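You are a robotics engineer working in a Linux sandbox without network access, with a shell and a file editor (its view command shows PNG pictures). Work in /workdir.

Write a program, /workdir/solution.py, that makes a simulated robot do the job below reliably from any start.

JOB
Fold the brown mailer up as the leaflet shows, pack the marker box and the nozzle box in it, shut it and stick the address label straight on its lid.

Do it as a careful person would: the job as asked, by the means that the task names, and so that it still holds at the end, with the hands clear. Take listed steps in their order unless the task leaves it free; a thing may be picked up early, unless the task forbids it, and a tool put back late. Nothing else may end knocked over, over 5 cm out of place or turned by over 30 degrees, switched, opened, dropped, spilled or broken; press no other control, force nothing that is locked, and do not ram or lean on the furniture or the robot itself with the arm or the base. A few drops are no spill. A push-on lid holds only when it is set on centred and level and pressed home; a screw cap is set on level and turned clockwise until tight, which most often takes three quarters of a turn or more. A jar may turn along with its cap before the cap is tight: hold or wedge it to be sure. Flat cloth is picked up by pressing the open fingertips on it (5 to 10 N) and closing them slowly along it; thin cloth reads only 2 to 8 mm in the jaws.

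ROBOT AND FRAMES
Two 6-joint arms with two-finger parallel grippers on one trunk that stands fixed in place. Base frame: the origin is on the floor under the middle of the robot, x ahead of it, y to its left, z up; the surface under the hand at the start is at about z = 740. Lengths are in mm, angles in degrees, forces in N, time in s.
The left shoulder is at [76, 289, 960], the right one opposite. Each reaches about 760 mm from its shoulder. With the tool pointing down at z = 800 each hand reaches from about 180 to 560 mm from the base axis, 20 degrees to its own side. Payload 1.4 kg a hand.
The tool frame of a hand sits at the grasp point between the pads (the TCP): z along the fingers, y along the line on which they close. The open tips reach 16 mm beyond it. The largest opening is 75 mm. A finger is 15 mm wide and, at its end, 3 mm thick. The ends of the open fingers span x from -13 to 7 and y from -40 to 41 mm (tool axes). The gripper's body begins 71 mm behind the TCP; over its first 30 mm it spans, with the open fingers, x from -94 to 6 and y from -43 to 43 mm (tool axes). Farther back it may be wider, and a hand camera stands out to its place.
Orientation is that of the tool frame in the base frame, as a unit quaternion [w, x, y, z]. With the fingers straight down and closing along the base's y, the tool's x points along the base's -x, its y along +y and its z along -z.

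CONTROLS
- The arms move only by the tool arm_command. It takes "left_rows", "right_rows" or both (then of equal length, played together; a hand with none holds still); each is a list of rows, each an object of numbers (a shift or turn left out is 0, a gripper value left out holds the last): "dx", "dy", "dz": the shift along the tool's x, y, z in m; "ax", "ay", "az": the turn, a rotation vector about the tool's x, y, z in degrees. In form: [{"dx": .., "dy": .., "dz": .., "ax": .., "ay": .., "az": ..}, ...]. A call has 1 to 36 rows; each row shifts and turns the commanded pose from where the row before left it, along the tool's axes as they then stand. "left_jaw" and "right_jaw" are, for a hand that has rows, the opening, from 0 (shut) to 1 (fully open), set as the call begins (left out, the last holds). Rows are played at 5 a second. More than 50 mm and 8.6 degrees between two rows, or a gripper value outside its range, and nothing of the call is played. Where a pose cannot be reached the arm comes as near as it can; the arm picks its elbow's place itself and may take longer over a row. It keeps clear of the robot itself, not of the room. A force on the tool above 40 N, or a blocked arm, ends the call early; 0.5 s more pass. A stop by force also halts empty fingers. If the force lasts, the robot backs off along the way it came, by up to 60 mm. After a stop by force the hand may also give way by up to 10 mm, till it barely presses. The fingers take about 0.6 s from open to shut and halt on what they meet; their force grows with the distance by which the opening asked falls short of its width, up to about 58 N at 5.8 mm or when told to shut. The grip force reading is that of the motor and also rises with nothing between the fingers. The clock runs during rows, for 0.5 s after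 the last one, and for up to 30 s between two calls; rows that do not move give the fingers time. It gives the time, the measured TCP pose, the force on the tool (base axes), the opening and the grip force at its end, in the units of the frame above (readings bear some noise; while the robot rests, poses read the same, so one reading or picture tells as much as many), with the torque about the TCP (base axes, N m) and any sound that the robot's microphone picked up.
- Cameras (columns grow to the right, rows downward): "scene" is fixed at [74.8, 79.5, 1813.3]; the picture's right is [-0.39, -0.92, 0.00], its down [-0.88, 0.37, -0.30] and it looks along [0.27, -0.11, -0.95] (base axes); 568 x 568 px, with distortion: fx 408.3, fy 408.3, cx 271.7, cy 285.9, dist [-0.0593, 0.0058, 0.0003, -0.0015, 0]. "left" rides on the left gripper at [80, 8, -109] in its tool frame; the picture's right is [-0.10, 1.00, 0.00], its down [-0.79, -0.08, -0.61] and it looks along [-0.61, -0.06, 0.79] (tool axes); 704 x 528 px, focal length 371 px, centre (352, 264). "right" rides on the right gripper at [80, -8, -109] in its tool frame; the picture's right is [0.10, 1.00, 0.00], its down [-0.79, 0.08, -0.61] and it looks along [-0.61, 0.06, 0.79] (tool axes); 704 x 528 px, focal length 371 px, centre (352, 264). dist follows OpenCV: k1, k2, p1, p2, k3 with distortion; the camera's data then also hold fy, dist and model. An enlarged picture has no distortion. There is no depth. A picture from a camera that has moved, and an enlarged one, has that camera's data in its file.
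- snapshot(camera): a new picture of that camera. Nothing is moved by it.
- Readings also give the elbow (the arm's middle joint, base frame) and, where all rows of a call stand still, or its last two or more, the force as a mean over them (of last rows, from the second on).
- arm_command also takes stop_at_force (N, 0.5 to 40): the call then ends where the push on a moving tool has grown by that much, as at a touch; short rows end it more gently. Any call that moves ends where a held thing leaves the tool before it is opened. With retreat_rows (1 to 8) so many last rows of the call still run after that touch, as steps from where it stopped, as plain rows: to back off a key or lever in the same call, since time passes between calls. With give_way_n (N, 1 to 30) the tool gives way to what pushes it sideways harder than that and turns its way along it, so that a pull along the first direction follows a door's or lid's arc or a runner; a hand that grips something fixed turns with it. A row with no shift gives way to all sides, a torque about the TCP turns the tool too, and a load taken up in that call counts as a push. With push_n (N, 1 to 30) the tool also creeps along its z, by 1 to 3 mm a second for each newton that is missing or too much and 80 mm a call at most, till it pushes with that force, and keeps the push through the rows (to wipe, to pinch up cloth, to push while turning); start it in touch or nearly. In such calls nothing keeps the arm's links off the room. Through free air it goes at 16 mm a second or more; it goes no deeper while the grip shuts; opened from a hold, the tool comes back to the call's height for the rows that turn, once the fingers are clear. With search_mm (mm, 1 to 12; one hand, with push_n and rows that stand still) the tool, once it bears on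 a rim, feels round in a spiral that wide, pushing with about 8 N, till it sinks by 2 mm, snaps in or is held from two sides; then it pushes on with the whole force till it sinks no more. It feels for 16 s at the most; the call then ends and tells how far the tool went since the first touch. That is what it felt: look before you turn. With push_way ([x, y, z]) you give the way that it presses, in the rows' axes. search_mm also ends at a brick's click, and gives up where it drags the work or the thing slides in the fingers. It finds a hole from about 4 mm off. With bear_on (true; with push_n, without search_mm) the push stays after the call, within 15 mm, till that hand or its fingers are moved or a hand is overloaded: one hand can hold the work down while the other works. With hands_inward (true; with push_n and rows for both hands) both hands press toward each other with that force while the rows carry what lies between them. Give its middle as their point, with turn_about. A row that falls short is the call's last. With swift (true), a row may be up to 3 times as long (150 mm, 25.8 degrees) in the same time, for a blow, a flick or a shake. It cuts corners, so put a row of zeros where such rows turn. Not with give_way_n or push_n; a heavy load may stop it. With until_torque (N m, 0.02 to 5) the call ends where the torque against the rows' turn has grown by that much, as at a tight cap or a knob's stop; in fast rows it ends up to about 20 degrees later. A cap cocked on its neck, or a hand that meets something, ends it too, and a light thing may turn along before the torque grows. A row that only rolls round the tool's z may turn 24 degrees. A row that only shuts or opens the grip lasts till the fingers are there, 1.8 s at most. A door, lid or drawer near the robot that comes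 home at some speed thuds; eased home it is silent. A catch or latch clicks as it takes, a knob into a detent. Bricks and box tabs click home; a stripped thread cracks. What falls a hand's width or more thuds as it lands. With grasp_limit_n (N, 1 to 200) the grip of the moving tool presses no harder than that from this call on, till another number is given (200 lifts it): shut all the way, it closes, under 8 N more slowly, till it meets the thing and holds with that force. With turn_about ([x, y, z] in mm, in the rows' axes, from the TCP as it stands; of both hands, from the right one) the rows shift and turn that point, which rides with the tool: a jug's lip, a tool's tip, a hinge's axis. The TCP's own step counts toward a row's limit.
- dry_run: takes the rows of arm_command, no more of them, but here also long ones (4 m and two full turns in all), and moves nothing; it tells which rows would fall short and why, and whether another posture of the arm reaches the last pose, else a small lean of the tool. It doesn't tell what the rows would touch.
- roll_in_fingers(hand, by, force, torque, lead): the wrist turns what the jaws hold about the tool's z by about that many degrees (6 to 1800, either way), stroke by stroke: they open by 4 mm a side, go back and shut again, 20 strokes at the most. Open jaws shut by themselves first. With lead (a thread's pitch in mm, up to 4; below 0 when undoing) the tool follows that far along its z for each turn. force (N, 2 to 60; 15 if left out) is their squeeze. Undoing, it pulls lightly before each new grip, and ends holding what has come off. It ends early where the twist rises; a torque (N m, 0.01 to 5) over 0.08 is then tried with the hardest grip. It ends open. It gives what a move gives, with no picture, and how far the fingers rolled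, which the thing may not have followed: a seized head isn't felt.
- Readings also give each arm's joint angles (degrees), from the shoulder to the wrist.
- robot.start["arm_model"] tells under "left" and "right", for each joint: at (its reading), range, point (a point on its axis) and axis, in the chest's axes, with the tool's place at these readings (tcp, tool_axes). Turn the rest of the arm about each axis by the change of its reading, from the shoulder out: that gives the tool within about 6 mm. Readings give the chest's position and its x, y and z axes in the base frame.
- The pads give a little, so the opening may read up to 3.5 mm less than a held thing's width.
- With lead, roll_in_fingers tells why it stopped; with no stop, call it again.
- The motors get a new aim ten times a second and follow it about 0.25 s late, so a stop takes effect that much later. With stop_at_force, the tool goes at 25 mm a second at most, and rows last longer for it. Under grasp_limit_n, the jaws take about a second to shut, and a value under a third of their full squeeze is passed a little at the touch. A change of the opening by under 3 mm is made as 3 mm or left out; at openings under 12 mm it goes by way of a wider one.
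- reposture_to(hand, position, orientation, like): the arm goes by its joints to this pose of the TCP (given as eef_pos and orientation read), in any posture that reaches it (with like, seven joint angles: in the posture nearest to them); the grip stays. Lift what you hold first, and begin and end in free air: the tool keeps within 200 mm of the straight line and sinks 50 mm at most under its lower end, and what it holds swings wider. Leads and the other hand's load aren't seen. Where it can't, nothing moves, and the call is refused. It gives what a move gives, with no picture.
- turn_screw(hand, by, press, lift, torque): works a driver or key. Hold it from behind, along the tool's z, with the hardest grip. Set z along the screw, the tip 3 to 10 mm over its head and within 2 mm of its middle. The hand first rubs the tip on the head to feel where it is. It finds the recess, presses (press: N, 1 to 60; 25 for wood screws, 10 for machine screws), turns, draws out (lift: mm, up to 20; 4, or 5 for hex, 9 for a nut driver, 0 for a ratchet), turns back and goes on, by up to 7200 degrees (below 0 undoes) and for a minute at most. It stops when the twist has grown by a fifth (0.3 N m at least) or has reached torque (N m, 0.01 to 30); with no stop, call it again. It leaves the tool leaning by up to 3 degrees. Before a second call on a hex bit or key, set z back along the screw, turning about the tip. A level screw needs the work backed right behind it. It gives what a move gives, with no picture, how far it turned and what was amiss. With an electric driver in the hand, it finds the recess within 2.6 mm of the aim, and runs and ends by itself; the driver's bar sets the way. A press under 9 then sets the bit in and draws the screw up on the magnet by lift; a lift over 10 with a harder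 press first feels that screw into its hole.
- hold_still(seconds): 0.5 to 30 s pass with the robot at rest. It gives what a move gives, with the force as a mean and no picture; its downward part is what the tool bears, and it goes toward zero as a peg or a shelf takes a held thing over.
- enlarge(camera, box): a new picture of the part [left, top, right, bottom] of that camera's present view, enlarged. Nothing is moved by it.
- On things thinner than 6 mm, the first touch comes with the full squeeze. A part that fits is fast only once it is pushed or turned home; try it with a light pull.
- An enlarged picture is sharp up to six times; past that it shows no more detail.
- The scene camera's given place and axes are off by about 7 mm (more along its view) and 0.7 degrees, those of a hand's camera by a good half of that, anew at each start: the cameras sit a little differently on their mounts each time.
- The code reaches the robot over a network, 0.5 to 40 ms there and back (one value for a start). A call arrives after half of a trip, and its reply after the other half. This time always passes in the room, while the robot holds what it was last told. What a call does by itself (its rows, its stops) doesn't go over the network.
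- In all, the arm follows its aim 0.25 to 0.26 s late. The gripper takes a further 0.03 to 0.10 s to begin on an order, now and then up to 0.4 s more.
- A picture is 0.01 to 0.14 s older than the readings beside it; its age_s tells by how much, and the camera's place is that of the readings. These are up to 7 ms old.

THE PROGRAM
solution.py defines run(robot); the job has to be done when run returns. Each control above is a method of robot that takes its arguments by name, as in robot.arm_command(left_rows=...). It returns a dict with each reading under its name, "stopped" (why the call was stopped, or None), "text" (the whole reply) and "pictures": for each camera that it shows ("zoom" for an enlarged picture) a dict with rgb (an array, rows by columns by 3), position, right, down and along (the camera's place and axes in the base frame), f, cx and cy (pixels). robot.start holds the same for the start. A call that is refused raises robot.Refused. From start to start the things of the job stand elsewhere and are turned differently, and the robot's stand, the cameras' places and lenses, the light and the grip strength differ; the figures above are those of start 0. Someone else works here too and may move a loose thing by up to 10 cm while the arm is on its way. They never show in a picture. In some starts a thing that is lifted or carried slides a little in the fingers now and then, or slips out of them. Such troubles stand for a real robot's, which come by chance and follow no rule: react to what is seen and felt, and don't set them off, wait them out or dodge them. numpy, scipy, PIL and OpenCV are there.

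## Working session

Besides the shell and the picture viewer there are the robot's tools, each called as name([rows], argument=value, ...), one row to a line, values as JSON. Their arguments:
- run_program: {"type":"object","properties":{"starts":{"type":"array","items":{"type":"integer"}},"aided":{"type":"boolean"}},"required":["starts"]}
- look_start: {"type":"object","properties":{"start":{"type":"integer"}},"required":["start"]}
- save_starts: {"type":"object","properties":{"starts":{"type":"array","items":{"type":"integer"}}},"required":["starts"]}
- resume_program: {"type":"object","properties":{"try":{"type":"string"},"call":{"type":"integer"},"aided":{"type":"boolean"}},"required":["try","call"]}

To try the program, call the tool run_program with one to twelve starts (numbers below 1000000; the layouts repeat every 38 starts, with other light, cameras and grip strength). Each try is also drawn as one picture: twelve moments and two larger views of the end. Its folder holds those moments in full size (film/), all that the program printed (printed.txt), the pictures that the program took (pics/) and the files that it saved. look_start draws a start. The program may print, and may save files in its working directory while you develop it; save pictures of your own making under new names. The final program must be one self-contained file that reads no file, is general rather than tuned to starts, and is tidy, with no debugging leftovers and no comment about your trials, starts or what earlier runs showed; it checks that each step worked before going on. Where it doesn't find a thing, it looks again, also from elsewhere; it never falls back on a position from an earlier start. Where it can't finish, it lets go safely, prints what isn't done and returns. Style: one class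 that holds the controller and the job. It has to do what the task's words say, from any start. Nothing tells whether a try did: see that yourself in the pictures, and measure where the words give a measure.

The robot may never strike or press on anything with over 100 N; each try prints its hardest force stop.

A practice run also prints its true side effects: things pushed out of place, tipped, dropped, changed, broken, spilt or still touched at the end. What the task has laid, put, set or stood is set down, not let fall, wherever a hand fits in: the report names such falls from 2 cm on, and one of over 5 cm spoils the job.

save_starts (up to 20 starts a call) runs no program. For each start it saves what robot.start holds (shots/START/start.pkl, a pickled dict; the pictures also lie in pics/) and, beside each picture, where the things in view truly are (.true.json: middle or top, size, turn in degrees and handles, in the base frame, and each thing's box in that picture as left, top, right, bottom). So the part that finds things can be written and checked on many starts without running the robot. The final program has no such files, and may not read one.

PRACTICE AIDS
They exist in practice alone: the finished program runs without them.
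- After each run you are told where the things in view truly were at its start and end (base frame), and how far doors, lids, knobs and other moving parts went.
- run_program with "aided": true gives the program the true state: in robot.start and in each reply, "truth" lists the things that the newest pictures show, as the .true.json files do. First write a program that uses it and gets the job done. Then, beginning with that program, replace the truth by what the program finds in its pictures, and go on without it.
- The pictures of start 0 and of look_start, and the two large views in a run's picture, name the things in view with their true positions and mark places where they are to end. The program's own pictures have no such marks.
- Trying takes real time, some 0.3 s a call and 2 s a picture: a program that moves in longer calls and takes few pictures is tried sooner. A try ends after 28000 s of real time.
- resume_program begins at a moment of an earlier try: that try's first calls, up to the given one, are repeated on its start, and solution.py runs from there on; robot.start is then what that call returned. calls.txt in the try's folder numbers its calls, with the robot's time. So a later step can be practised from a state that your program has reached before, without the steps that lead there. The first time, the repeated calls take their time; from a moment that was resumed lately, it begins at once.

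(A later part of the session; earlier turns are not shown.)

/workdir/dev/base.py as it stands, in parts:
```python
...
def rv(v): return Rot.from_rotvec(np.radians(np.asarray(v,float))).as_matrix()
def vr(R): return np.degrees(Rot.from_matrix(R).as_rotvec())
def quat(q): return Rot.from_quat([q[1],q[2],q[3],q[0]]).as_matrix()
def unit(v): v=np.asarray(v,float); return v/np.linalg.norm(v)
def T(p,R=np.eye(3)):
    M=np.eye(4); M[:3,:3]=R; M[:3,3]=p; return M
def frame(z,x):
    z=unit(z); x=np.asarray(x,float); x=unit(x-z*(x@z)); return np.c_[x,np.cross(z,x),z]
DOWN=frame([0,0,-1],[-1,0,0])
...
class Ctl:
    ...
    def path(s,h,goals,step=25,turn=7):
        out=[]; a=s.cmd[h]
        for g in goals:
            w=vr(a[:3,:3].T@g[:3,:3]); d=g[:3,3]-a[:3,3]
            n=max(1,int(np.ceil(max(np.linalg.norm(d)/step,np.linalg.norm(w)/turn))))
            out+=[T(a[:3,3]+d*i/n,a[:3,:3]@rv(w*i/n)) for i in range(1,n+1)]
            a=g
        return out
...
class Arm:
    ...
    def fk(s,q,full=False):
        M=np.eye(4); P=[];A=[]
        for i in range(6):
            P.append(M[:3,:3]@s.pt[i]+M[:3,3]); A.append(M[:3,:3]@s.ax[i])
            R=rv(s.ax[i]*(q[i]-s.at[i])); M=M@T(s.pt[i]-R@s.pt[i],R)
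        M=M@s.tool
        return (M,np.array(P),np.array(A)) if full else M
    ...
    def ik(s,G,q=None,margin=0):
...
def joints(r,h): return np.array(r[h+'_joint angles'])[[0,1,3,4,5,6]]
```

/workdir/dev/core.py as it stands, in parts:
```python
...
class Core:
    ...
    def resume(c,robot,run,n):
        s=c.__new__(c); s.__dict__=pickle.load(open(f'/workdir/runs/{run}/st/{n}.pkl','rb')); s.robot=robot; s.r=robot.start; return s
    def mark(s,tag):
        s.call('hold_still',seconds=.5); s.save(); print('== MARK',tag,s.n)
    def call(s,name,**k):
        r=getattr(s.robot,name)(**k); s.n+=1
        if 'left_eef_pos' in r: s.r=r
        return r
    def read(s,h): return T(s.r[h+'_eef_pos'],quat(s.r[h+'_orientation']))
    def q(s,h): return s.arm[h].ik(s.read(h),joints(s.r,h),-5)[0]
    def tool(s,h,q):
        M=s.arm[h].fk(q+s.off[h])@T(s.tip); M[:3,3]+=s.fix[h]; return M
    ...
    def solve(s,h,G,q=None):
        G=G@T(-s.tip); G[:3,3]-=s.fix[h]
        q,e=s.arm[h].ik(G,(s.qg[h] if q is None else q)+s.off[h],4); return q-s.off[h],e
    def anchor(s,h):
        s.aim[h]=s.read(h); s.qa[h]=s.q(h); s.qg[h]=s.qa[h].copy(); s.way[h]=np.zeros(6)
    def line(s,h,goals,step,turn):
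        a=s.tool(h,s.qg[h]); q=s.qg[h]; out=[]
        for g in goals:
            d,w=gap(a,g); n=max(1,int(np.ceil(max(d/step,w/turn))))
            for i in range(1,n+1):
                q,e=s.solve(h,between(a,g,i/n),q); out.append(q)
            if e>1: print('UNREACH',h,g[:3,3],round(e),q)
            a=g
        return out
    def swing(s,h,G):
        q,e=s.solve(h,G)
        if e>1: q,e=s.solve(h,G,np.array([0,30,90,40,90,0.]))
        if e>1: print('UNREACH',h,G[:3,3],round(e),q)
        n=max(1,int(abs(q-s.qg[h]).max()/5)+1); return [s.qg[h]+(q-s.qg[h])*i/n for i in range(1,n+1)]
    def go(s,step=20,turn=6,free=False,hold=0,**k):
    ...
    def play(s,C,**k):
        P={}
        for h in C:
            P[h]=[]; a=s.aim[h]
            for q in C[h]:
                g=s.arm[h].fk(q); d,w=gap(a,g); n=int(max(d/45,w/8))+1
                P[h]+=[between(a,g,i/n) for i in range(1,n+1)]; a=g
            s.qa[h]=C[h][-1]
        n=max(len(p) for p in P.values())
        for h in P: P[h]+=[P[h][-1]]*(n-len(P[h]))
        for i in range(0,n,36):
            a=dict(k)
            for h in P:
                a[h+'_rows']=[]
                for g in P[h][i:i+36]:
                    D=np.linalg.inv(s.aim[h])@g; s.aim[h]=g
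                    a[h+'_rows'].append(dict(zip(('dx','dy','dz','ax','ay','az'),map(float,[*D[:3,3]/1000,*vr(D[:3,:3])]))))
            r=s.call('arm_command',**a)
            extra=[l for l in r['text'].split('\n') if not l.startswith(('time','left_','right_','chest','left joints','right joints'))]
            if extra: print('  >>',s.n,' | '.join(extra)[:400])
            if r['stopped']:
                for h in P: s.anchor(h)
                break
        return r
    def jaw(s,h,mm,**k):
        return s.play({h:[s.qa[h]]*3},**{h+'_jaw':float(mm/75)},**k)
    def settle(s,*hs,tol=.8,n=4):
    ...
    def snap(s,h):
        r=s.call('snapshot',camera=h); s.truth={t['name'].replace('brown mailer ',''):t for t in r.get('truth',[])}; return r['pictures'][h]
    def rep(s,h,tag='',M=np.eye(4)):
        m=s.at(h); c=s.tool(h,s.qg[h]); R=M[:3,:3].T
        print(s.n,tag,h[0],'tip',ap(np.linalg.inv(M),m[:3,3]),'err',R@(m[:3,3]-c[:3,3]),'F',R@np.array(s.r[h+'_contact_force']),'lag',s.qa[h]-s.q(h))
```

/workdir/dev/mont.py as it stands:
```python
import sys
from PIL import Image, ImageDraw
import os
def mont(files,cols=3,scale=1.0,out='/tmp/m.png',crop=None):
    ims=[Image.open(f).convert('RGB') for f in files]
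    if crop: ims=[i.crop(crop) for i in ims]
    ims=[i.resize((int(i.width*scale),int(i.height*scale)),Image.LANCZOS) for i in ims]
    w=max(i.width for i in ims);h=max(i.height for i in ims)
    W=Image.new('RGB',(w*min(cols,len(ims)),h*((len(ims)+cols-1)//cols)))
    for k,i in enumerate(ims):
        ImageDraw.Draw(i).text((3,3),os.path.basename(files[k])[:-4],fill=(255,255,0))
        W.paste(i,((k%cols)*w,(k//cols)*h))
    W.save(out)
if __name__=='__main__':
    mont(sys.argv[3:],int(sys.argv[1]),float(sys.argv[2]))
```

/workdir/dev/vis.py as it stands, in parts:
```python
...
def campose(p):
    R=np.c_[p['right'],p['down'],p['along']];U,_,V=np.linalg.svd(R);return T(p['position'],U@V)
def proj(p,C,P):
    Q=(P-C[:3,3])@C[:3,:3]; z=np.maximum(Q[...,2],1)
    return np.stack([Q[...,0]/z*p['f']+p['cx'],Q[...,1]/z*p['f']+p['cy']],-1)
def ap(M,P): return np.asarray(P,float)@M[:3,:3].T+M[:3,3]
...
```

run_program(starts=[5])

```text
start 5: the program ran to its end; ended at 42 s after 36 calls; force stops 3, the hardest at 48 N; side effects: none; picture: runs/007_start5/film.png
truly, at the start (base frame, mm): brown mailer middle [365.0, -44.0, 741.0], turned -100.0 degrees; marker box middle [281.0, 346.0, 758.0], turned 41.0 degrees; brown mailer inside top [369.0, -45.0, 743.0], turned -100.0 degrees; nozzle box middle [345.0, 401.0, 758.0], turned 41.0 degrees; address label middle [354.0, -411.0, 815.0], turned -68.0 degrees; label feeder middle [392.0, -395.0, 777.0], turned -68.0 degrees; brown mailer left inner wall middle [399.0, 150.0, 741.0], turned to 0.0 degrees (shut 90.0, open 0.0); brown mailer left wall top middle [393.0, 116.0, 741.0], turned to 0.0 degrees (shut 90.0, open 0.0); web order board middle [320.0, 366.0, 744.0], turned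 41.0 degrees; brown mailer left outer wall middle [387.0, 80.0, 741.0], turned to -0.0 degrees (shut 90.0, open 0.0); brown mailer left front ear middle [299.0, 84.0, 741.0], turned to -0.0 degrees (shut 90.0, open 0.0); brown mailer left back ear middle [471.0, 55.0, 741.0], turned to 0.0 degrees (shut 90.0, open 0.0); brown mailer right inner wall middle [332.0, -238.0, 741.0], turned to 0.0 degrees (shut 90.0, open 0.0); web order leaflet middle [646.0, 322.0, 873.0], turned -90.0 degrees; brown mailer right wall top middle [338.0, -203.0, 741.0], turned to 0.0 degrees (shut 90.0, open 0.0); brown mailer front wall middle [278.0, -29.0, 741.0], turned to 0.0 degrees (shut 90.0, open 0.0)
truly, at the end (base frame, mm): brown mailer middle [365.0, -44.0, 741.0], turned -100.0 degrees; marker box middle [281.0, 346.0, 758.0], turned 41.0 degrees; brown mailer inside top [369.0, -45.0, 743.0], turned -100.0 degrees; nozzle box middle [345.0, 401.0, 758.0], turned 41.0 degrees; brown mailer right lid wing middle [521.0, -178.0, 741.0], turned to 0.0 degrees (shut 90.0, open 0.0); brown mailer right back ear middle [432.0, -172.0, 741.0], turned to 0.0 degrees (shut 90.0, open 0.0); brown mailer right inner wall middle [332.0, -238.0, 741.0], turned to 0.0 degrees (shut 90.0, open 0.0); brown mailer right wall top middle [338.0, -203.0, 741.0], turned to 0.0 degrees (shut 90.0, open 0.0); label feeder middle [392.0, -395.0, 777.0], turned -68.0 degrees; brown mailer right outer wall middle [344.0, -168.0, 741.0], turned to -0.0 degrees (shut 90.0, open 0.0); brown mailer lid middle [539.0, -74.0, 741.0], turned to -0.0 degrees (shut 90.0, open 0.0); brown mailer back wall middle [453.0, -59.0, 741.0], turned to -0.0 degrees (shut 90.0, open 0.0); brown mailer tuck flap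 middle [622.0, -88.0, 741.0], turned to -0.0 degrees (shut 90.0, open 0.0); brown mailer right front ear middle [259.0, -142.0, 741.0], turned to -0.0 degrees (shut 90.0, open 0.0); web order board middle [320.0, 366.0, 744.0], turned 41.0 degrees; brown mailer left lid wing middle [557.0, 31.0, 741.0], turned to 0.0 degrees (shut 90.0, open 0.0)
truly, parts that move: brown mailer left inner wall turns from 90 (shut) to 0 (open) degrees: 0 at the start, 0 to 0 on the way, 0 at the end; brown mailer left wall top turns from 90 (shut) to 0 (open) degrees: 0 at the start, 0 to 0 on the way, 0 at the end; brown mailer left outer wall turns from 90 (shut) to 0 (open) degrees: -0 at the start, -0 to -0 on the way, -0 at the end; brown mailer left front ear turns from 90 (shut) to 0 (open) degrees: -0 at the start, -0 to -0 on the way, -0 at the end; brown mailer left back ear turns from 90 (shut) to 0 (open) degrees: 0 at the start, 0 to 0 on the way, 0 at the end; brown mailer right inner wall turns from 90 (shut) to 0 (open) degrees: 0 at the start, 0 to 0 on the way, 0 at the end; brown mailer right wall top turns from 90 (shut) to 0 (open) degrees: 0 at the start, 0 to 0 on the way, 0 at the end; brown mailer front wall turns from 90 (shut) to 0 (open) degrees: 0 at the start, 0 to 0 on the way, 0 at the end
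far: 3, the hardest at 48 N
17  r tip [ 538.5 -435.1  775. ] err [-1.1  0.3 -1.1] F [ 0.1  0.2 -0.9] lag [-0.1 -0.  -0.5  2.9  2.7 -2.5]
  >> 19 stops so far: 3, the hardest at 48 N
  >> 20 stops so far: 3, the hardest at 48 N
20  r tip [ 489.5 -252.7  766.6] err [9.5 7.3 6.6] F [-3.7  0.1  0.8] lag [-0.1  2.7 -2.2  2.6  2.  -0.4]
  >> 21 stops so far: 3, the hardest at 48 N
  >> 22 stops so far: 3, the hardest at 48 N
  >> 23 stops so far: 3, the hardest at 48 N
  >> 24 stops so far: 3, the hardest at 48 N
24  r tip [ 486.5 -260.5  765.9] err [ 6.6 -0.5  5.9] F [-3.8  0.2  1.3] lag [-0.   2.3 -1.6  3.1  2.7  0.1]
  >> 25 stops so far: 3, the hardest at 48 N
25 750 r tip [ 491.7 -255.   756.2] err [11.7  5.   6.2] F [ 0.8 -0.1  0.4] lag [-0.1  2.5 -0.8  2.8  2.  -0.2]
  >> 26 stops so far: 3, the hardest at 48 N
26 745 r tip [ 491.  -255.1  749.9] err [11.   4.9  4.9] F [-0.5 -0.3  1.3] lag [-0.1  2.3 -0.8  2.7  2.1 -0.1]
  >> 27 stops so far: 3, the hardest at 48 N
27 740 r tip [ 491.7 -254.7  745.9] err [11.7  5.3  5.9] F [0.7 0.1 1. ] lag [-0.1  2.4 -0.7  2.7  2.  -0.1]
  >> 28 stops so far: 3, the hardest at 48 N
28 735 r tip [ 491.6 -255.2  739.5] err [11.6  4.8  4.5] F [-1.2  0.2  2. ] lag [-0.1  2.2 -0.6  2.7  2.1 -0.1]
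  >> 29 stops so far: 3, the hardest at 48 N
29 730 r tip [ 491.7 -255.1  739.3] err [11.7  4.9  9.3] F [-0.6  0.   5. ] lag [-0.1  2.8 -0.6  2.2  2.  -0. ]
  >> 30 stops so far: 3, the hardest at 48 N
30 725 r tip [ 491.7 -255.   739.1] err [11.7  5.  14.1] F [-2.3  0.7  5.6] lag [-0.1  3.3 -0.3  1.3  2.1 -0. ]
  >> 31 stops so far: 3, the hardest at 48 N
31 720 r tip [ 491.9 -254.5  739. ] err [11.9  5.5 19. ] F [-3.1 -1.5  6.8] lag [-0.2  3.8 -0.1  0.6  2.1 -0.1]
  >> 32 stops so far: 3, the hardest at 48 N
32 715 r tip [ 492.  -255.1  738.6] err [12.   4.9 23.6] F [-0.8 -0.4  9.4] lag [-0.1  4.3 -0.  -0.   2.1 -0.1]
  >> 33 stops so far: 3, the hardest at 48 N
33 725 r tip [ 491.9 -254.6  739.9] err [12.   5.4 15. ] F [1.  0.2 2.1] lag [-0.1  1.9 -1.   2.1  2.  -0.1]
  >> 34 stops so far: 3, the hardest at 48 N
34 735 r tip [ 492.6 -254.9  740.7] err [12.6  5.1  5.8] F [ 2.1 -0.3 -0.7] lag [-0.1  0.8 -1.6  3.5  2.  -0.1]
  >> 35 stops so far: 3, the hardest at 48 N
35 745 r tip [ 491.3 -255.1  748. ] err [11.3  4.9  3. ] F [-0.1  1.3 -1.3] lag [-0.1  0.5 -1.8  3.7  2.1 -0.1]
  >> 36 stops so far: 3, the hardest at 48 N
36 760 r tip [ 490.5 -255.5  763.7] err [10.6  4.5  3.7] F [-1.7  0.3 -0.4] lag [-0.   0.9 -2.3  3.9  2.  -0.1]
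```

```bash
cd /workdir; head -22 runs/007_start5/printed.txt | cut -c1-330; python3 dev/mont.py 3 1 runs/007_start5/pics/*zoom.png
```

```text
UNREACH right [ 650. -250.  900.] 190 [  2.   63.  121.1 -84.   76.4 -17.6]
  >> 2 stops so far: 1, the hardest at 47 N | stopped in row 24 (right hand): the force on the tool passed its limit at 47 N (the readings are from after the stop); the commanded pose is now the measured one
  >> 3 stops so far: 1, the hardest at 47 N
3  r tip [ 550.2 -403.5  775. ] err [ 0.4 -0.   0.4] F [-1.4  0.7  3.9] lag [ 0.1  0.1 -0.1  0.2  0.3 -0.1]
3  r tip [ 550.2 -403.5  775. ] err [ 0.4 -0.   0.4] F [-1.4  0.7  3.9] lag [ 0.1  0.1 -0.1  0.2  0.3 -0.1]
UNREACH right [ 650. -250.  900.] 190 [  2.   63.  121.1 -84.   76.4 -17.6]
  >> 5 stops so far: 2, the hardest at 48 N | stopped in row 6 (right hand): the force on the tool passed its limit at 48 N (the readings are from after the stop); the commanded pose is now the measured one
  >> 6 stops so far: 2, the hardest at 48 N
6  r tip [ 544.1 -410.1  771. ] err [ 1.5 -0.6  0.8] F [-1.4  1.1  2. ] lag [ 0.3  0.1  0.   0.3  0.6 -0.4]
  >> 7 stops so far: 2, the hardest at 48 N
  >> 8 stops so far: 2, the hardest at 48 N
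  >> 9 stops so far: 2, the hardest at 48 N
  >> 10 stops so far: 2, the hardest at 48 N
10  r tip [ 544.1 -408.9  771. ] err [1.5 0.6 0.8] F [1.1 0.4 4.1] lag [ 0.7  0.8  0.5  1.3  2.2 -1.6]
UNREACH right [ 650. -250.  900.] 148 [ -5.1  71.9 105.  -84.   70.1  75.7]
  >> 12 stops so far: 3, the hardest at 48 N | stopped in row 7 (right hand): the force on the tool passed its limit at 44 N (the readings are from after the stop); the commanded pose is now the measured one
  >> 13 stops so far: 3, the hardest at 48 N
13  r tip [ 544.3 -432.4  777.3] err [4.8 2.9 1.2] F [-1.1 -0.8  0.6] lag [ 0.1  0.   0.1  0.9  1.1 -1.3]
  >> 14 stops so far: 3, the hardest at 48 N
  >> 15 stops so far: 3, the hardest at 48 N
  >> 16 stops so far: 3, the hardest at 48 N
  >> 17 stops so far: 3, the hardest at 48 N
```

View /tmp/m.png

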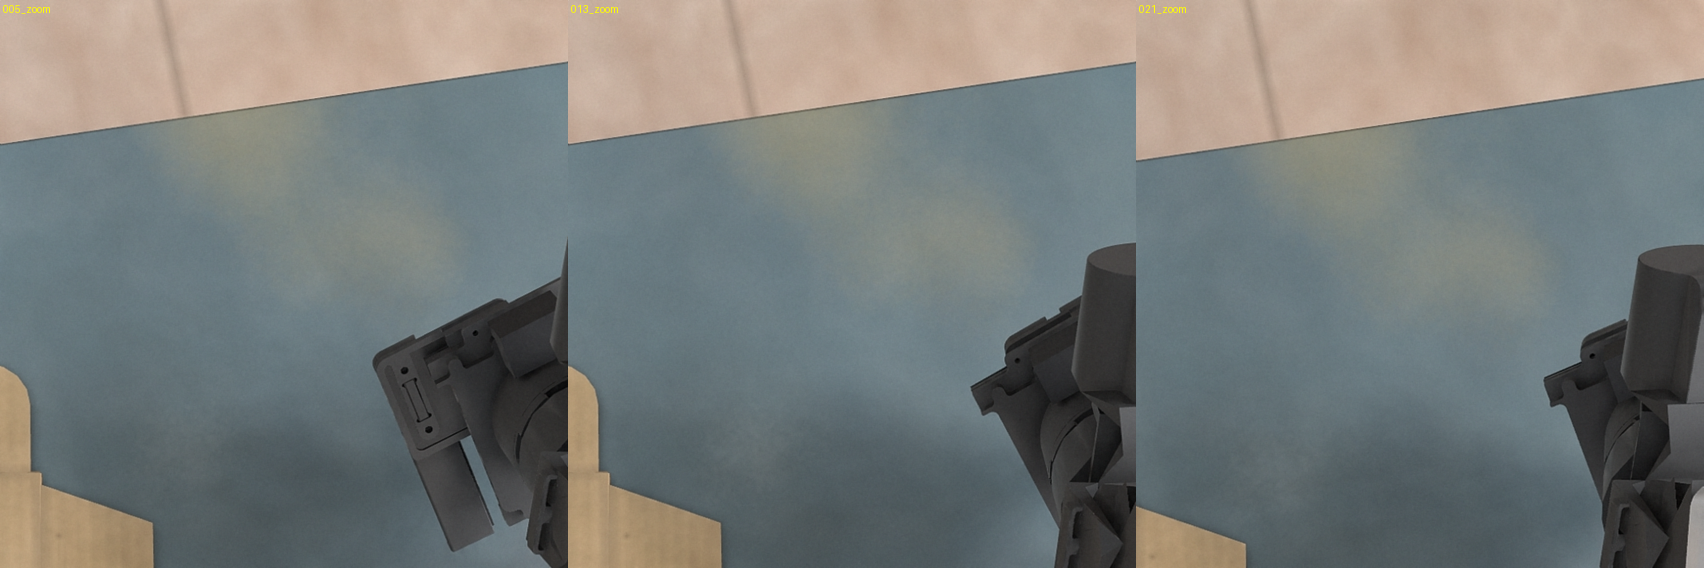

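```bash
cd /workdir; python3 - <<'E'
s=open('dev/core.py').read()
s=s.replace("if e>1: print('UNREACH',h,g[:3,3],round(e),q)","if e>6: raise RuntimeError(f'UNREACH {h} {g[:3,3]} {e:.0f} {q}')").replace("if e>1: print('UNREACH',h,G[:3,3],round(e),q)","if e>6: raise RuntimeError(f'UNREACH {h} {G[:3,3]} {e:.0f} {q}')")
s=s.replace("'right joints'))]","'right joints','stops so far'))]")
open('dev/core.py','w').write(s)
E
cat > solution.py <<'E'
import sys; sys.path.insert(0,'/workdir/dev')
from core import *
def run(robot):
    c=Core(robot); sc=robot.start['pictures']['scene']; C=campose(sc); out=[]
    c.go(right=T([250,-380,1000],DOWN))
    p=np.array([420,60,850.]); v=unit(C[:3,3]-p)
    z=np.array([0,0,-1.]); z=unit(z-v*(z@v))
    for x,jaw in((v,75),(v,0),(np.cross(z,v),0)):
        G=T(p,frame(z,x))
        if jaw==0 and abs(x@v)<.5 and c.solve('left',G)[1]>3: G=T(p,frame(z,-x))
        try: c.go(left=G,free=True)
        except RuntimeError as e: print(e); continue
        c.jaw('left',jaw); c.rep('left'); c.settle('left'); c.rep('left')
        u=proj(sc,C,ap(G,[-10,0,-80])); r=c.call('enlarge',camera='scene',box=[float(u[0]-65),float(u[1]-65),float(u[0]+65),float(u[1]+65)])
        out.append((r['pictures']['zoom'],c.read('left')))
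    pickle.dump(out,open('g.pkl','wb'))
    for d in ([30,0,0],[0,-30,0],[0,0,-20],[-20,20,0],[2,0,0],[0,2,0],[0,0,2]):
        p=p+d; c.go(left=T(p,G[:3,:3])); c.rep('left'); c.settle('left'); c.rep('left','  s')
E
cat shots/6/pics/000_scene.json
```

```text
{"position": [294.1, 662.5, 1491.4], "right": [-0.9667, -0.2558, 0.0], "down": [-0.1672, 0.6317, -0.757], "along": [0.1936, -0.7318, -0.6534], "f": 529.1, "cx": 271.7, "cy": 285.9, "fy": 529.1, "dist": [-0.0593, 0.0058, 0.0003, -0.0015, 0], "model": "radial", "age_s": 0.018}
```

run_program(starts=[6])

```text
start 6: the program crashed; ended at 2 s after 1 calls; force stops 0; side effects: none; picture: runs/008_start6/film.png
truly, at the start (base frame, mm): brown mailer middle [455.0, -174.0, 741.0], turned -108.0 degrees; marker box middle [460.0, 273.0, 758.0], turned -139.0 degrees; brown mailer inside top [459.0, -176.0, 743.0], turned -108.0 degrees; nozzle box middle [397.0, 218.0, 758.0], turned -139.0 degrees; address label middle [506.0, -484.0, 815.0], turned -69.0 degrees; brown mailer right front ear middle [336.0, -256.0, 741.0], turned to -0.0 degrees (shut 90.0, open 0.0); brown mailer right outer wall middle [416.0, -294.0, 741.0], turned to -0.0 degrees (shut 90.0, open 0.0); brown mailer right wall top middle [404.0, -328.0, 741.0], turned to 0.0 degrees (shut 90.0, open 0.0); brown mailer right inner wall middle [393.0, -361.0, 741.0], turned to 0.0 degrees (shut 90.0, open 0.0); brown mailer front wall middle [371.0, -146.0, 741.0], turned to 0.0 degrees (shut 90.0, open 0.0); brown mailer left front ear middle [408.0, -38.0, 741.0], turned to -0.0 degrees (shut 90.0, open 0.0); brown mailer right back ear middle [502.0, -311.0, 741.0], turned to 0.0 degrees (shut 90.0, open 0.0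); web order board middle [422.0, 253.0, 744.0], turned -139.0 degrees; brown mailer left inner wall middle [517.0, 13.0, 741.0], turned to 0.0 degrees (shut 90.0, open 0.0); brown mailer left wall top middle [506.0, -21.0, 741.0], turned to 0.0 degrees (shut 90.0, open 0.0); brown mailer back wall middle [540.0, -202.0, 741.0], turned to -0.0 degrees (shut 90.0, open 0.0)
truly, at the end (base frame, mm): brown mailer middle [455.0, -174.0, 741.0], turned -108.0 degrees; marker box middle [460.0, 273.0, 758.0], turned -139.0 degrees; brown mailer inside top [459.0, -176.0, 743.0], turned -108.0 degrees; nozzle box middle [397.0, 218.0, 758.0], turned -139.0 degrees; address label middle [506.0, -484.0, 815.0], turned -69.0 degrees; brown mailer left front ear middle [408.0, -38.0, 741.0], turned to -0.0 degrees (shut 90.0, open 0.0); web order board middle [422.0, 253.0, 744.0], turned -139.0 degrees; brown mailer left inner wall middle [517.0, 13.0, 741.0], turned to 0.0 degrees (shut 90.0, open 0.0); brown mailer left wall top middle [506.0, -21.0, 741.0], turned to 0.0 degrees (shut 90.0, open 0.0); brown mailer left outer wall middle [495.0, -55.0, 741.0], turned to -0.0 degrees (shut 90.0, open 0.0); brown mailer right inner wall middle [393.0, -361.0, 741.0], turned to 0.0 degrees (shut 90.0, open 0.0); brown mailer right front ear middle [336.0, -256.0, 741.0], turned to -0.0 degrees (shut 90.0, open 0.0); brown mailer right wall top middle [404.0, -328.0, 741.0], turned to 0.0 degrees (shut 90.0, open 0.0); brown mailer front wall middle [371.0, -146.0, 741.0], turned to 0.0 degrees (shut 90.0, open 0.0); brown mailer right outer wall middle [416.0, -294.0, 741.0], turned to -0.0 degrees (shut 90.0, open 0.0); brown mailer left back ear middle [575.0, -93.0, 741.0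], turned to 0.0 degrees (shut 90.0, open 0.0)
truly, parts that move: brown mailer right front ear turns from 90 (shut) to 0 (open) degrees: -0 at the start, -0 to -0 on the way, -0 at the end; brown mailer right outer wall turns from 90 (shut) to 0 (open) degrees: -0 at the start, -0 to -0 on the way, -0 at the end; brown mailer right wall top turns from 90 (shut) to 0 (open) degrees: 0 at the start, 0 to 0 on the way, 0 at the end; brown mailer right inner wall turns from 90 (shut) to 0 (open) degrees: 0 at the start, 0 to 0 on the way, 0 at the end; brown mailer front wall turns from 90 (shut) to 0 (open) degrees: 0 at the start, 0 to 0 on the way, 0 at the end; brown mailer left front ear turns from 90 (shut) to 0 (open) degrees: -0 at the start, -0 to -0 on the way, -0 at the end; brown mailer right back ear turns from 90 (shut) to 0 (open) degrees: 0 at the start, 0 to 0 on the way, 0 at the end; brown mailer left inner wall turns from 90 (shut) to 0 (open) degrees: 0 at the start, 0 to 0 on the way, 0 at the end
UNREACH left [420.  60. 850.] 162 [ 46.2  73.6  26.   83.8 114.8 -29.5]
UNREACH left [420.  60. 850.] 162 [ 46.2  73.6  26.   83.8 114.8 -29.5]
UNREACH left [420.  60. 850.] 163 [ 40.3  67.   30.9  84.  117.7  56.5]
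Traceback (most recent call last):
  File "solution.py", line 18, in run
    p=p+d; c.go(left=T(p,G[:3,:3])); c.rep('left'); c.settle('left'); c.rep('left','  s')
           ~~~~^^^^^^^^^^^^^^^^^^^^
  File "/workdir/dev/core.py", line 54, in go
    Q[h]=s.swing(h,g[0]) if free else s.line(h,g,step,turn)
                                      ~~~~~~^^^^^^^^^^^^^^^
  File "/workdir/dev/core.py", line 41, in line
    if e>6: raise RuntimeError(f'UNREACH {h} {g[:3,3]} {e:.0f} {q}')
            ^^^^^^^^^^^^^^^^^^^^^^^^^^^^^^^^^^^^^^^^^^^^^^^^^^^^^^^^
RuntimeError: UNREACH left [450.  60. 850.] 148 [ 38.5  68.4  29.6  84.  119.2  53.7]
```

```bash
cd /workdir; cat > dev/stub.py <<'E'
import sys,runpy; sys.path.insert(0,'/workdir/dev')
from vis import *
class Stub:
    class Refused(Exception): pass
    def __init__(s,k):
        s.start=pickle.load(open(f'/workdir/shots/{k}/start.pkl','rb')); T_={}
        for c in('scene','left','right'):
            for t in json.load(open(f'/workdir/shots/{k}/pics/000_{c}.true.json'))['things']: T_[t['name']]=t
        s.start['truth']=list(T_.values()); s.r=dict(s.start)
        s.A={h:Arm(s.r['arm_model'][h]) for h in('left','right')}; s.P={h:T(s.r[h+'_eef_pos'],quat(s.r[h+'_orientation'])) for h in s.A}; s.q={h:joints(s.r,h) for h in s.A}
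    def arm_command(s,**k):
        s.r=dict(s.r)
        for h in s.A:
            for w in k.get(h+'_rows',[]):
                s.P[h]=s.P[h]@T([w['dx']*1e3,w['dy']*1e3,w['dz']*1e3],rv([w['ax'],w['ay'],w['az']])); s.q[h],e=s.A[h].ik(s.P[h],s.q[h])
            s.r[h+'_eef_pos']=s.P[h][:3,3]; s.r[h+'_orientation']=np.roll(Rot.from_matrix(s.P[h][:3,:3]).as_quat(),1); s.r[h+'_joint angles']=np.insert(s.q[h],2,0)
            if h+'_jaw' in k: s.r[h+'_width']=75*k[h+'_jaw']
        s.r['text']=''; return s.r
    def hold_still(s,**k): return s.r
    def snapshot(s,camera): return dict(pictures={camera:s.start['pictures'][camera]},truth=s.start['truth'])
    def enlarge(s,camera,box): return dict(pictures={'zoom':s.start['pictures'][camera]},truth=s.start['truth'])
if __name__=='__main__':
    os.makedirs('/tmp/stub',exist_ok=True); os.chdir('/tmp/stub'); runpy.run_path('/workdir/solution.py')['run'](Stub(int(sys.argv[1])))
E
cat > solution.py <<'E'
import sys; sys.path.insert(0,'/workdir/dev')
from core import *
def run(robot):
    c=Core(robot); sc=robot.start['pictures']['scene']; C=campose(sc); out=[]
    c.go(left=T([250,380,1000],DOWN))
    p=np.array([600,-150,1200.]); v=unit(C[:3,3]-p)
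    z=np.array([1,.3,0]); z=unit(z-v*(z@v))
    for x,jaw in((-v,75),(-v,0),(np.cross(v,z),0)):
        G=T(p,frame(z,x)); c.go(right=G,free=True); c.jaw('right',jaw); c.rep('right'); c.settle('right'); c.rep('right')
        u=proj(sc,C,ap(G,[-20,0,-75])); r=c.call('enlarge',camera='scene',box=[float(u[0]-65),float(u[1]-65),float(u[0]+65),float(u[1]+65)])
        out.append((r['pictures']['zoom'],c.read('right')))
    pickle.dump(out,open('g.pkl','wb'))
    p=np.array([400,-100,850.]); c.go(right=T(p,DOWN),free=True)
    for d in ([30,0,0],[0,-30,0],[0,0,-20],[-20,20,0],[2,0,0],[0,2,0],[0,0,2]):
        p=p+d; c.go(right=T(p,DOWN)); c.rep('right'); c.settle('right'); c.rep('right','  s')
E
python3 dev/stub.py 5 | tail -2
```

```text
  >> 58 
58   s r tip [ 413.9 -106.4  837.7] err [2.  1.6 5.7] F [ 0.5  0.1 -0.1] lag [ 0.  0. -0.  0.  0.  0.]
```

```bash
cd /workdir; python3 - <<'E'
s=open('dev/stub.py').read()
s=s.replace("s.q[h],e=s.A[h].ik(s.P[h],s.q[h])","q,e=s.A[h].ik(s.P[h],s.q[h]); D=np.array([.24,.75,.55,.38,.38,.36]); s.q[h]=np.clip(s.q[h],q-D,q+D)")
s=s.replace("s.r[h+'_eef_pos']=s.P[h][:3,3]; s.r[h+'_orientation']=np.roll(Rot.from_matrix(s.P[h][:3,:3])","F=s.A[h].fk(s.q[h]); s.r[h+'_eef_pos']=F[:3,3]; s.r[h+'_orientation']=np.roll(Rot.from_matrix(F[:3,:3])").replace("s.r['text']=''","s.r['text']='time'")
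open('dev/stub.py','w').write(s)
E
python3 dev/stub.py 5 | tail -1
```

```text
21   s r tip [ 411.9 -108.   831.8] err [-0.  -0.  -0.2] F [ 0.5  0.1 -0.1] lag [ 0.2 -0.7 -0.6  0.4  0.4  0.4]
```

run_program(starts=[5])

```text
start 5: the program ran to its end; ended at 56 s after 52 calls; force stops 0; side effects: none; picture: runs/009_start5/film.png
truly, at the start (base frame, mm): brown mailer middle [365.0, -44.0, 741.0], turned -100.0 degrees; marker box middle [281.0, 346.0, 758.0], turned 41.0 degrees; brown mailer inside top [369.0, -45.0, 743.0], turned -100.0 degrees; nozzle box middle [345.0, 401.0, 758.0], turned 41.0 degrees; address label middle [354.0, -411.0, 815.0], turned -68.0 degrees; label feeder middle [392.0, -395.0, 777.0], turned -68.0 degrees; brown mailer left inner wall middle [399.0, 150.0, 741.0], turned to 0.0 degrees (shut 90.0, open 0.0); brown mailer left wall top middle [393.0, 116.0, 741.0], turned to 0.0 degrees (shut 90.0, open 0.0); web order board middle [320.0, 366.0, 744.0], turned 41.0 degrees; brown mailer left outer wall middle [387.0, 80.0, 741.0], turned to -0.0 degrees (shut 90.0, open 0.0); brown mailer left front ear middle [299.0, 84.0, 741.0], turned to -0.0 degrees (shut 90.0, open 0.0); brown mailer left back ear middle [471.0, 55.0, 741.0], turned to 0.0 degrees (shut 90.0, open 0.0); brown mailer right inner wall middle [332.0, -238.0, 741.0], turned to 0.0 degrees (shut 90.0, open 0.0); web order leaflet middle [646.0, 322.0, 873.0], turned -90.0 degrees; brown mailer right wall top middle [338.0, -203.0, 741.0], turned to 0.0 degrees (shut 90.0, open 0.0); brown mailer front wall middle [278.0, -29.0, 741.0], turned to 0.0 degrees (shut 90.0, open 0.0)
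truly, at the end (base frame, mm): brown mailer middle [365.0, -44.0, 741.0], turned -100.0 degrees; marker box middle [281.0, 346.0, 758.0], turned 41.0 degrees; brown mailer inside top [369.0, -45.0, 743.0], turned -100.0 degrees; nozzle box middle [345.0, 401.0, 758.0], turned 41.0 degrees; brown mailer back wall middle [453.0, -59.0, 741.0], turned to -0.0 degrees (shut 90.0, open 0.0); brown mailer right back ear middle [432.0, -172.0, 741.0], turned to 0.0 degrees (shut 90.0, open 0.0); brown mailer right outer wall middle [344.0, -168.0, 741.0], turned to -0.0 degrees (shut 90.0, open 0.0); brown mailer right wall top middle [338.0, -203.0, 741.0], turned to 0.0 degrees (shut 90.0, open 0.0); brown mailer right lid wing middle [521.0, -178.0, 741.0], turned to 0.0 degrees (shut 90.0, open 0.0); brown mailer lid middle [539.0, -74.0, 741.0], turned to -0.0 degrees (shut 90.0, open 0.0); brown mailer right inner wall middle [332.0, -238.0, 741.0], turned to 0.0 degrees (shut 90.0, open 0.0); brown mailer front wall middle [278.0, -29.0, 741.0], turned to 0.0 degrees (shut 90.0, open 0.0); brown mailer right front ear middle [259.0, -142.0, 741.0], turned to -0.0 degrees (shut 90.0, open 0.0); brown mailer left back ear middle [471.0, 55.0, 741.0], turned to 0.0 degrees (shut 90.0, open 0.0); brown mailer left outer wall middle [387.0, 80.0, 741.0], turned to -0.0 degrees (shut 90.0, open 0.0); brown mailer left lid wing middle [557.0, 31.0, 741.0], turned to 0.0 degrees (shut 90.0, open 0.0)
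truly, parts that move: brown mailer left inner wall turns from 90 (shut) to 0 (open) degrees: 0 at the start, 0 to 0 on the way, 0 at the end; brown mailer left wall top turns from 90 (shut) to 0 (open) degrees: 0 at the start, 0 to 0 on the way, 0 at the end; brown mailer left outer wall turns from 90 (shut) to 0 (open) degrees: -0 at the start, -0 to -0 on the way, -0 at the end; brown mailer left front ear turns from 90 (shut) to 0 (open) degrees: -0 at the start, -0 to -0 on the way, -0 at the end; brown mailer left back ear turns from 90 (shut) to 0 (open) degrees: 0 at the start, 0 to 0 on the way, 0 at the end; brown mailer right inner wall turns from 90 (shut) to 0 (open) degrees: 0 at the start, 0 to 0 on the way, 0 at the end; brown mailer right wall top turns from 90 (shut) to 0 (open) degrees: 0 at the start, 0 to 0 on the way, 0 at the end; brown mailer front wall turns from 90 (shut) to 0 (open) degrees: 0 at the start, 0 to 0 on the way, 0 at the end
3  r tip [ 599.9 -148.6 1195.7] err [-0.1  1.4 -4.3] F [0.  0.  1.2] lag [-0.   0.8  0.1 -0.7 -0.7  0.4]
7  r tip [ 599.3 -149.1 1201.3] err [-0.7  0.9  1.3] F [-1.6 -0.5  0.7] lag [ 0.1  0.6 -1.1  0.6 -0.2 -0.3]
10  r tip [ 599.  -147.3 1200.3] err [-1.   2.7  0.3] F [-0.6 -1.  -0.6] lag [ 0.1  0.7 -0.5  0.6  0.2 -0.3]
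13  r tip [ 599.7 -149.6 1199.5] err [-0.3  0.4 -0.5] F [-2.7  0.8  0.1] lag [-0.1  0.6 -0.9 -0.1 -0.   0.2]
16  r tip [ 600.5 -149.7 1198.5] err [ 0.5  0.3 -1.5] F [-2.5 -0.2 -0.7] lag [-0.2  0.6 -0.5 -0.5 -0.1  0.7]
20  r tip [ 598.8 -148.5 1200.5] err [-1.2  1.5  0.5] F [-0.7  0.1  0.3] lag [ 0.1 -0.7 -0.5  0.1  0.6  0.1]
23  r tip [ 428.7 -101.   850.7] err [-1.3 -1.   0.7] F [-4.9 -1.4 -0.3] lag [-0.3  1.  -0.9  0.3  0.1 -0.2]
27   s r tip [ 429.9 -100.3  849.1] err [-0.1 -0.3 -0.9] F [ 1.5  1.4 -0.1] lag [ 0.2 -0.6  0.3 -0.3  0.3  0.4]
28  r tip [ 430.  -130.6  847.9] err [-0.  -0.6 -2.1] F [ 4.4  1.2 -0.2] lag [-0.2 -1.3  0.9 -0.6  0.3 -0.2]
32   s r tip [ 430.  -128.8  850.1] err [0.  1.2 0.1] F [2.5 1.3 0.3] lag [ 0.1 -0.5  0.3 -0.1 -0.1 -0.1]
33  r tip [ 428.5 -129.   830.2] err [-1.5  1.   0.2] F [-0.8  0.   1.9] lag [ 0.1  0.9  0.3 -0.3 -0.2 -0.3]
37   s r tip [ 430.7 -129.9  830.9] err [0.7 0.1 0.9] F [2.7 0.9 0.3] lag [-0.1 -1.   0.3 -0.  -0.1 -0.2]
38  r tip [ 409.9 -109.7  828.3] err [-0.1  0.3 -1.7] F [4.  1.7 1.3] lag [ 0.3 -1.1  0.6 -0.3 -0.2  0.4]
40   s r tip [ 410.  -110.1  830.6] err [-0.  -0.1  0.6] F [2.8 1.4 0.4] lag [ 0.2 -0.9  0.3 -0.1  0.3  0.5]
41  r tip [ 412.5 -110.9  831.7] err [ 0.5 -0.9  1.7] F [-3.5 -1.9  0. ] lag [ 0.   0.7 -0.1 -0.1  0.2 -0.1]
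45   s r tip [ 412.1 -110.3  829.4] err [ 0.1 -0.3 -0.6] F [ 3.   1.7 -0.1] lag [ 0.1 -0.6  0.2 -0.1 -0.1  0.2]
46  r tip [ 412.7 -109.3  829.3] err [ 0.7 -1.3 -0.7] F [-4.5 -2.4 -1. ] lag [ 0.3  0.7 -0.7  0.3 -0.   0.3]
50   s r tip [ 412.  -110.   829.1] err [ 0.  -2.  -0.9] F [ 0.8  0.6 -0.3] lag [ 0.  -0.9  0.8 -0.7  0.2  0.3]
51  r tip [ 411.3 -110.6  830.6] err [-0.7 -2.6 -1.4] F [ 0.7  0.1 -0.9] lag [-0.  -1.  -0.6  0.1  0.1  0.2]
52   s r tip [ 412.  -107.8  832.3] err [-0.   0.2  0.3] F [-1.3 -0.2 -0.5] lag [ 0.1 -0.8 -0.7 -0.2 -0.5 -0.3]
```

```bash
cd /workdir; cat > /tmp/a.py <<'E'
import sys; sys.path.insert(0,'/workdir/dev')
from vis import *
D=pickle.load(open('runs/009_start5/g.pkl','rb')); ims=[]; S=3
for k,(p,M) in enumerate(D):
    a=np.arange(-110*S,90*S)/S if k==2 else np.arange(-75*S,75*S)/S; z=np.arange(-150*S,30*S)/S
    P=np.zeros((len(z),len(a),3)); P[...,2]=z[:,None]; P[...,0 if k==2 else 1]=a[None]
    if k<2: P[...,0]=-5
    u=proj(p,campose(p),ap(M,P)).astype('f4'); im=cv2.remap(p['rgb'],u[...,0],u[...,1],cv2.INTER_CUBIC); im=(255*(im/255.)**.7).astype('u1')
    for i,v in enumerate(a):
        if v%20==0: cv2.line(im,(i,0),(i,999),(255,255,0) if v==0 else (255,120,120),1); cv2.putText(im,'%d'%v,(i+2,535),0,.35,(0,0,0))
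    for i,v in enumerate(z):
        if v%20==0: cv2.line(im,(0,i),(999,i),(255,255,0) if v==0 else (255,120,120),1); cv2.putText(im,'%d'%v,(0,i-2),0,.35,(0,0,0))
    ims.append(im)
cv2.imwrite('/tmp/m.png',np.hstack(ims)[...,::-1])
E
python3 /tmp/a.py
```

```text
(no output)
```

View /tmp/m.png

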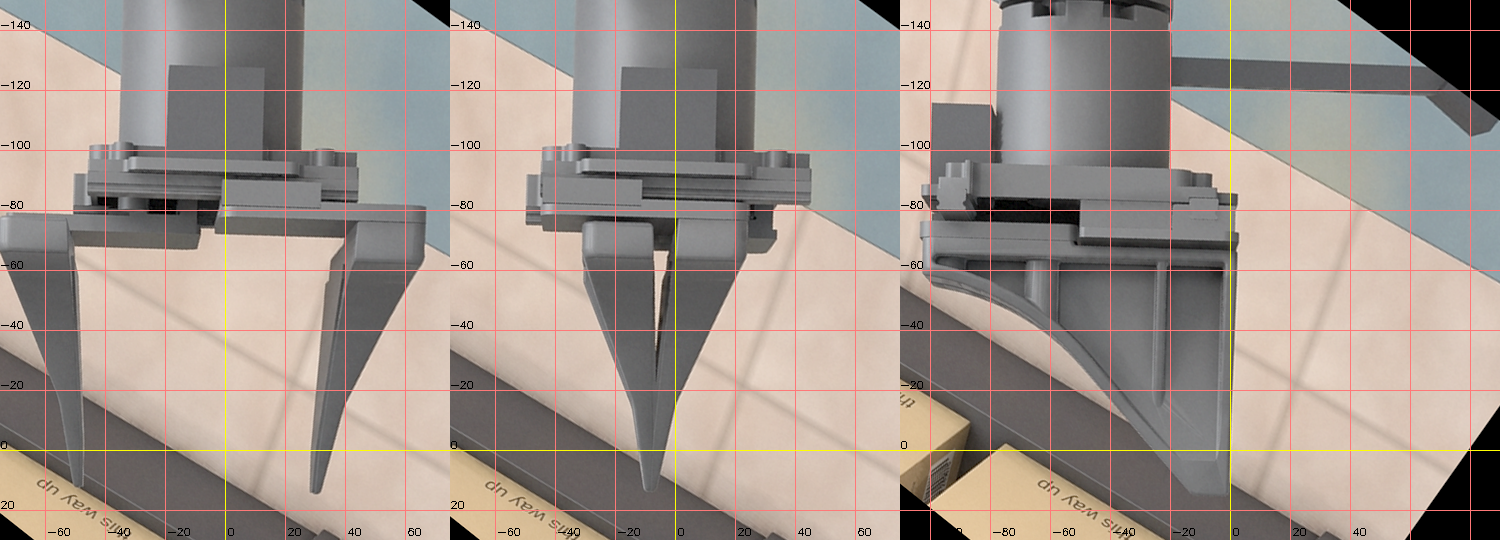

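```bash
cd /workdir
cat > /tmp/a.py <<'E'
import sys; sys.path.insert(0,'/workdir/dev')
from vis import *
rows=[]
for h in('right','left'):
  ims=[]
  for k in (5,35,0,7):
    im=cv2.imread(f'shots/{k}/pics/000_{h}.png')
    if k in(5,35): im=[e for e in pickle.load(open(f'/tmp/005_start{k}.pkl','rb'))['log'] if e['h']==h][2]['pic']['rgb'][...,::-1]
    ims.append(cv2.resize(np.hstack([im[185:275,215:280],im[185:275,425:490]]),None,fx=3,fy=3,interpolation=cv2.INTER_CUBIC))
  rows.append(np.hstack(ims))
cv2.imwrite('/tmp/m.png',np.vstack(rows))
E
python3 /tmp/a.py
```

```text
(no output)
```

View /tmp/m.png

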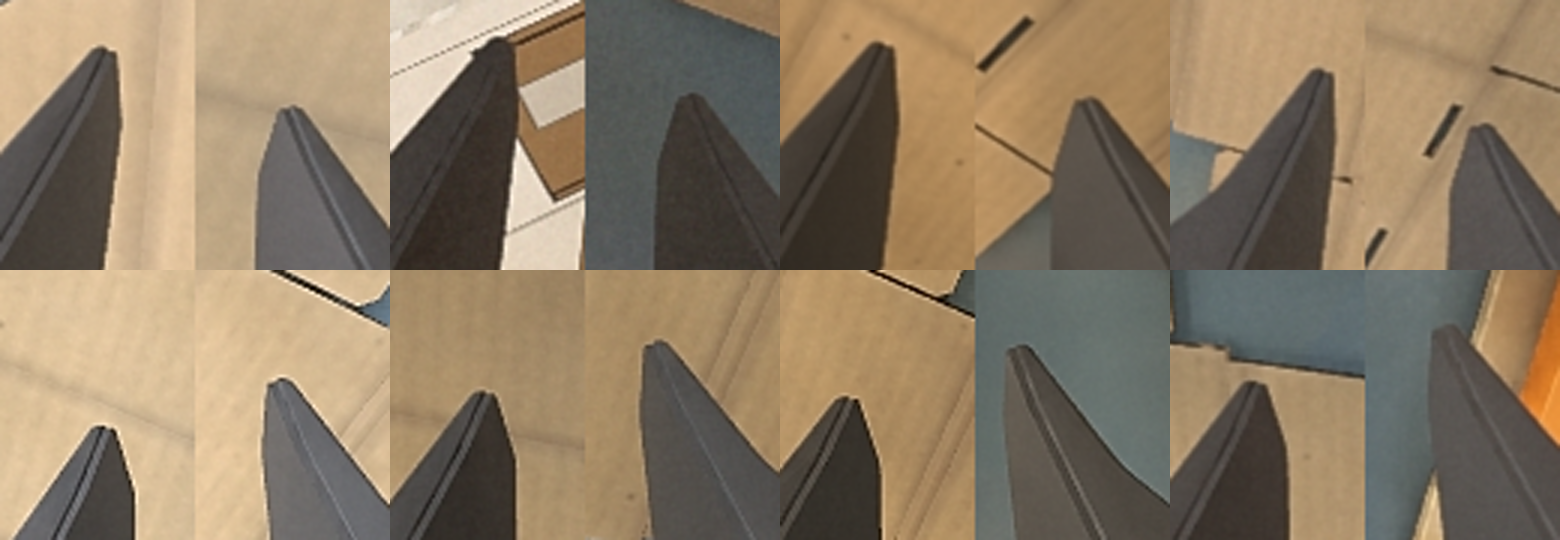

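```bash
cd /workdir; cat >> dev/vis.py <<'E'
def find_tips(p,h):
    out=[]
    for u0,v0 in (((250,205),(457,222)) if h=='right' else ((247,222),(454,205))):
        x0,y0=u0-40,v0-40; w=cv2.resize(p['rgb'][y0:y0+110,x0:x0+80],None,fx=4,fy=4,interpolation=cv2.INTER_CUBIC).astype('f4')
        f=w[...,0]; hi=np.percentile(f[:160],60); lo=np.percentile(f[-60:],12)
        m=cv2.morphologyEx((f<(hi+lo)/2+.08*(hi-lo)).astype('u1'),cv2.MORPH_OPEN,np.ones((9,9),'u1'))
        n,l,st,_=cv2.connectedComponentsWithStats(m); k=1+np.argmax(st[1:,4]); ys,xs=np.nonzero(l==k); top=ys.min()
        out.append([x0+(xs[ys<top+12].mean()+.5)/4-.5,y0+top/4-.5])
    return np.array(out)
E
cat > /tmp/a.py <<'E'
import sys; sys.path.insert(0,'/workdir/dev')
from vis import *
from scipy.optimize import least_squares
np.set_printoptions(precision=2)
sets=[]
for run in ['005_start5','005_start35']:
  D=pickle.load(open(f'/tmp/{run}.pkl','rb')); m=D['m']; M=T([*m['centre'][:2],742.5],rv([0,0,m['yaw']]))
  for h in('left','right'):
    A=Arm(D['model'][h]); L=[e for e in D['log'] if e['h']==h]
    tips=np.array([find_tips(e['pic'],h) for e in L]); t=np.median(tips,0); print(h,t.ravel(),np.median(abs(tips-t),0).ravel())
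    qs=[A.ik(e['Tm'],joints(e['r'],h))[0] for e in L]; qc=[A.ik(e['cmd'],q)[0] for e,q in zip(L,qs)]
    dirn=[np.clip((b-a)/.3,-1,1) for a,b in zip(qs,qc)]
    Cs=[]
    for e in L:
        C=e['C'].copy(); C[:3,3]=M[:3,3]+(C[:3,3]-M[:3,3])*1.003; Cs.append(C)
    sets.append((A,qs,dirn,Cs,np.linalg.inv(L[0]['Tm'])@campose(L[0]['pic']),t,L[0]['pic']))
def f(x,full=False):
    out=[];rs=[]
    tp=np.array([[x[0],-x[1],x[2]],[x[0],x[1],x[2]]]); bl=x[3:9]
    for k,(A,qs,dirn,Cs,K,t,p) in enumerate(sets):
        y=x[9+k*18:27+k*18]; K2=K@T(y[6:9],rv(y[9:12])); r=[]
        for q,d,C in zip(qs,dirn,Cs):
            Tp=T(y[12:15],rv(y[15:18]))@A.fk(q+y[:6]+bl*d); Tt=C@np.linalg.inv(K2)
            r.append(np.r_[ap(Tp,[0,0,16])-ap(Tt,[0,0,16]),4*vr(Tp[:3,:3]@Tt[:3,:3].T)])
        rs.append(np.array(r))
        out+=[np.ravel(r),3*(proj(p,K2,tp)-t).ravel(),y[:6]/2,y[6:9]/2.5,y[9:12]/.3,y[12:15]/1,y[15:]/.1]
    return rs if full else np.concatenate(out+[(x[:3]-[5.5,38.8,16])*[1,1,1]])
x0=np.zeros(9+72); x0[:3]=[5.5,38.8,16]
x=least_squares(f,x0).x; print(x[:9])
for k,r in enumerate(f(x,True)): print(x[9+k*18:27+k*18],'\n  rms',np.sqrt((r**2).mean(0))/[1,1,1,4,4,4])
E
python3 /tmp/a.py
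```

```text
left [248.52 236.5  453.48 220.5 ] [0.07 0.   0.04 0.  ]
right [248.39 200.25 456.73 220.  ] [0.07 0.   0.07 0.25]
left [245.41 225.   449.09 208.  ] [0.07 0.   0.03 0.  ]
right [250.74 196.75 460.09 215.75] [0.08 0.   0.13 0.25]
[ 5.71 39.5  14.63 -0.26 -0.01  0.03 -0.02 -0.06 -0.07]
[ 0.1   0.45  0.12  0.49  1.14  0.61  0.73 -3.47  2.3  -0.4  -0.08 -0.36  1.39  0.73 -0.06  0.04  0.05 -0.07] 
  rms [0.82 1.11 0.94 0.17 0.19 0.21]
[ 0.33 -0.06  0.7  -1.43  1.88 -1.72 -0.29  2.84  3.83 -0.35 -0.13 -0.52 -0.68  0.56 -0.89 -0.21 -0.16 -0.03] 
  rms [1.51 1.47 0.79 0.33 0.32 0.2 ]
[ 1.03  0.78 -0.89  2.79  4.09 -0.42  2.21  2.07  1.34  0.02 -0.4  -0.18  2.36 -0.27 -0.38  0.11  0.33 -0.13] 
  rms [1.06 1.59 0.72 0.21 0.23 0.21]
[-0.46  0.73 -0.74  1.01 -1.18 -4.07 -0.71  3.15  3.68 -0.76 -0.19 -0.42  0.62 -0.46 -1.95  0.03 -0.01  0.03] 
  rms [1.43 1.71 0.86 0.21 0.23 0.22]
```

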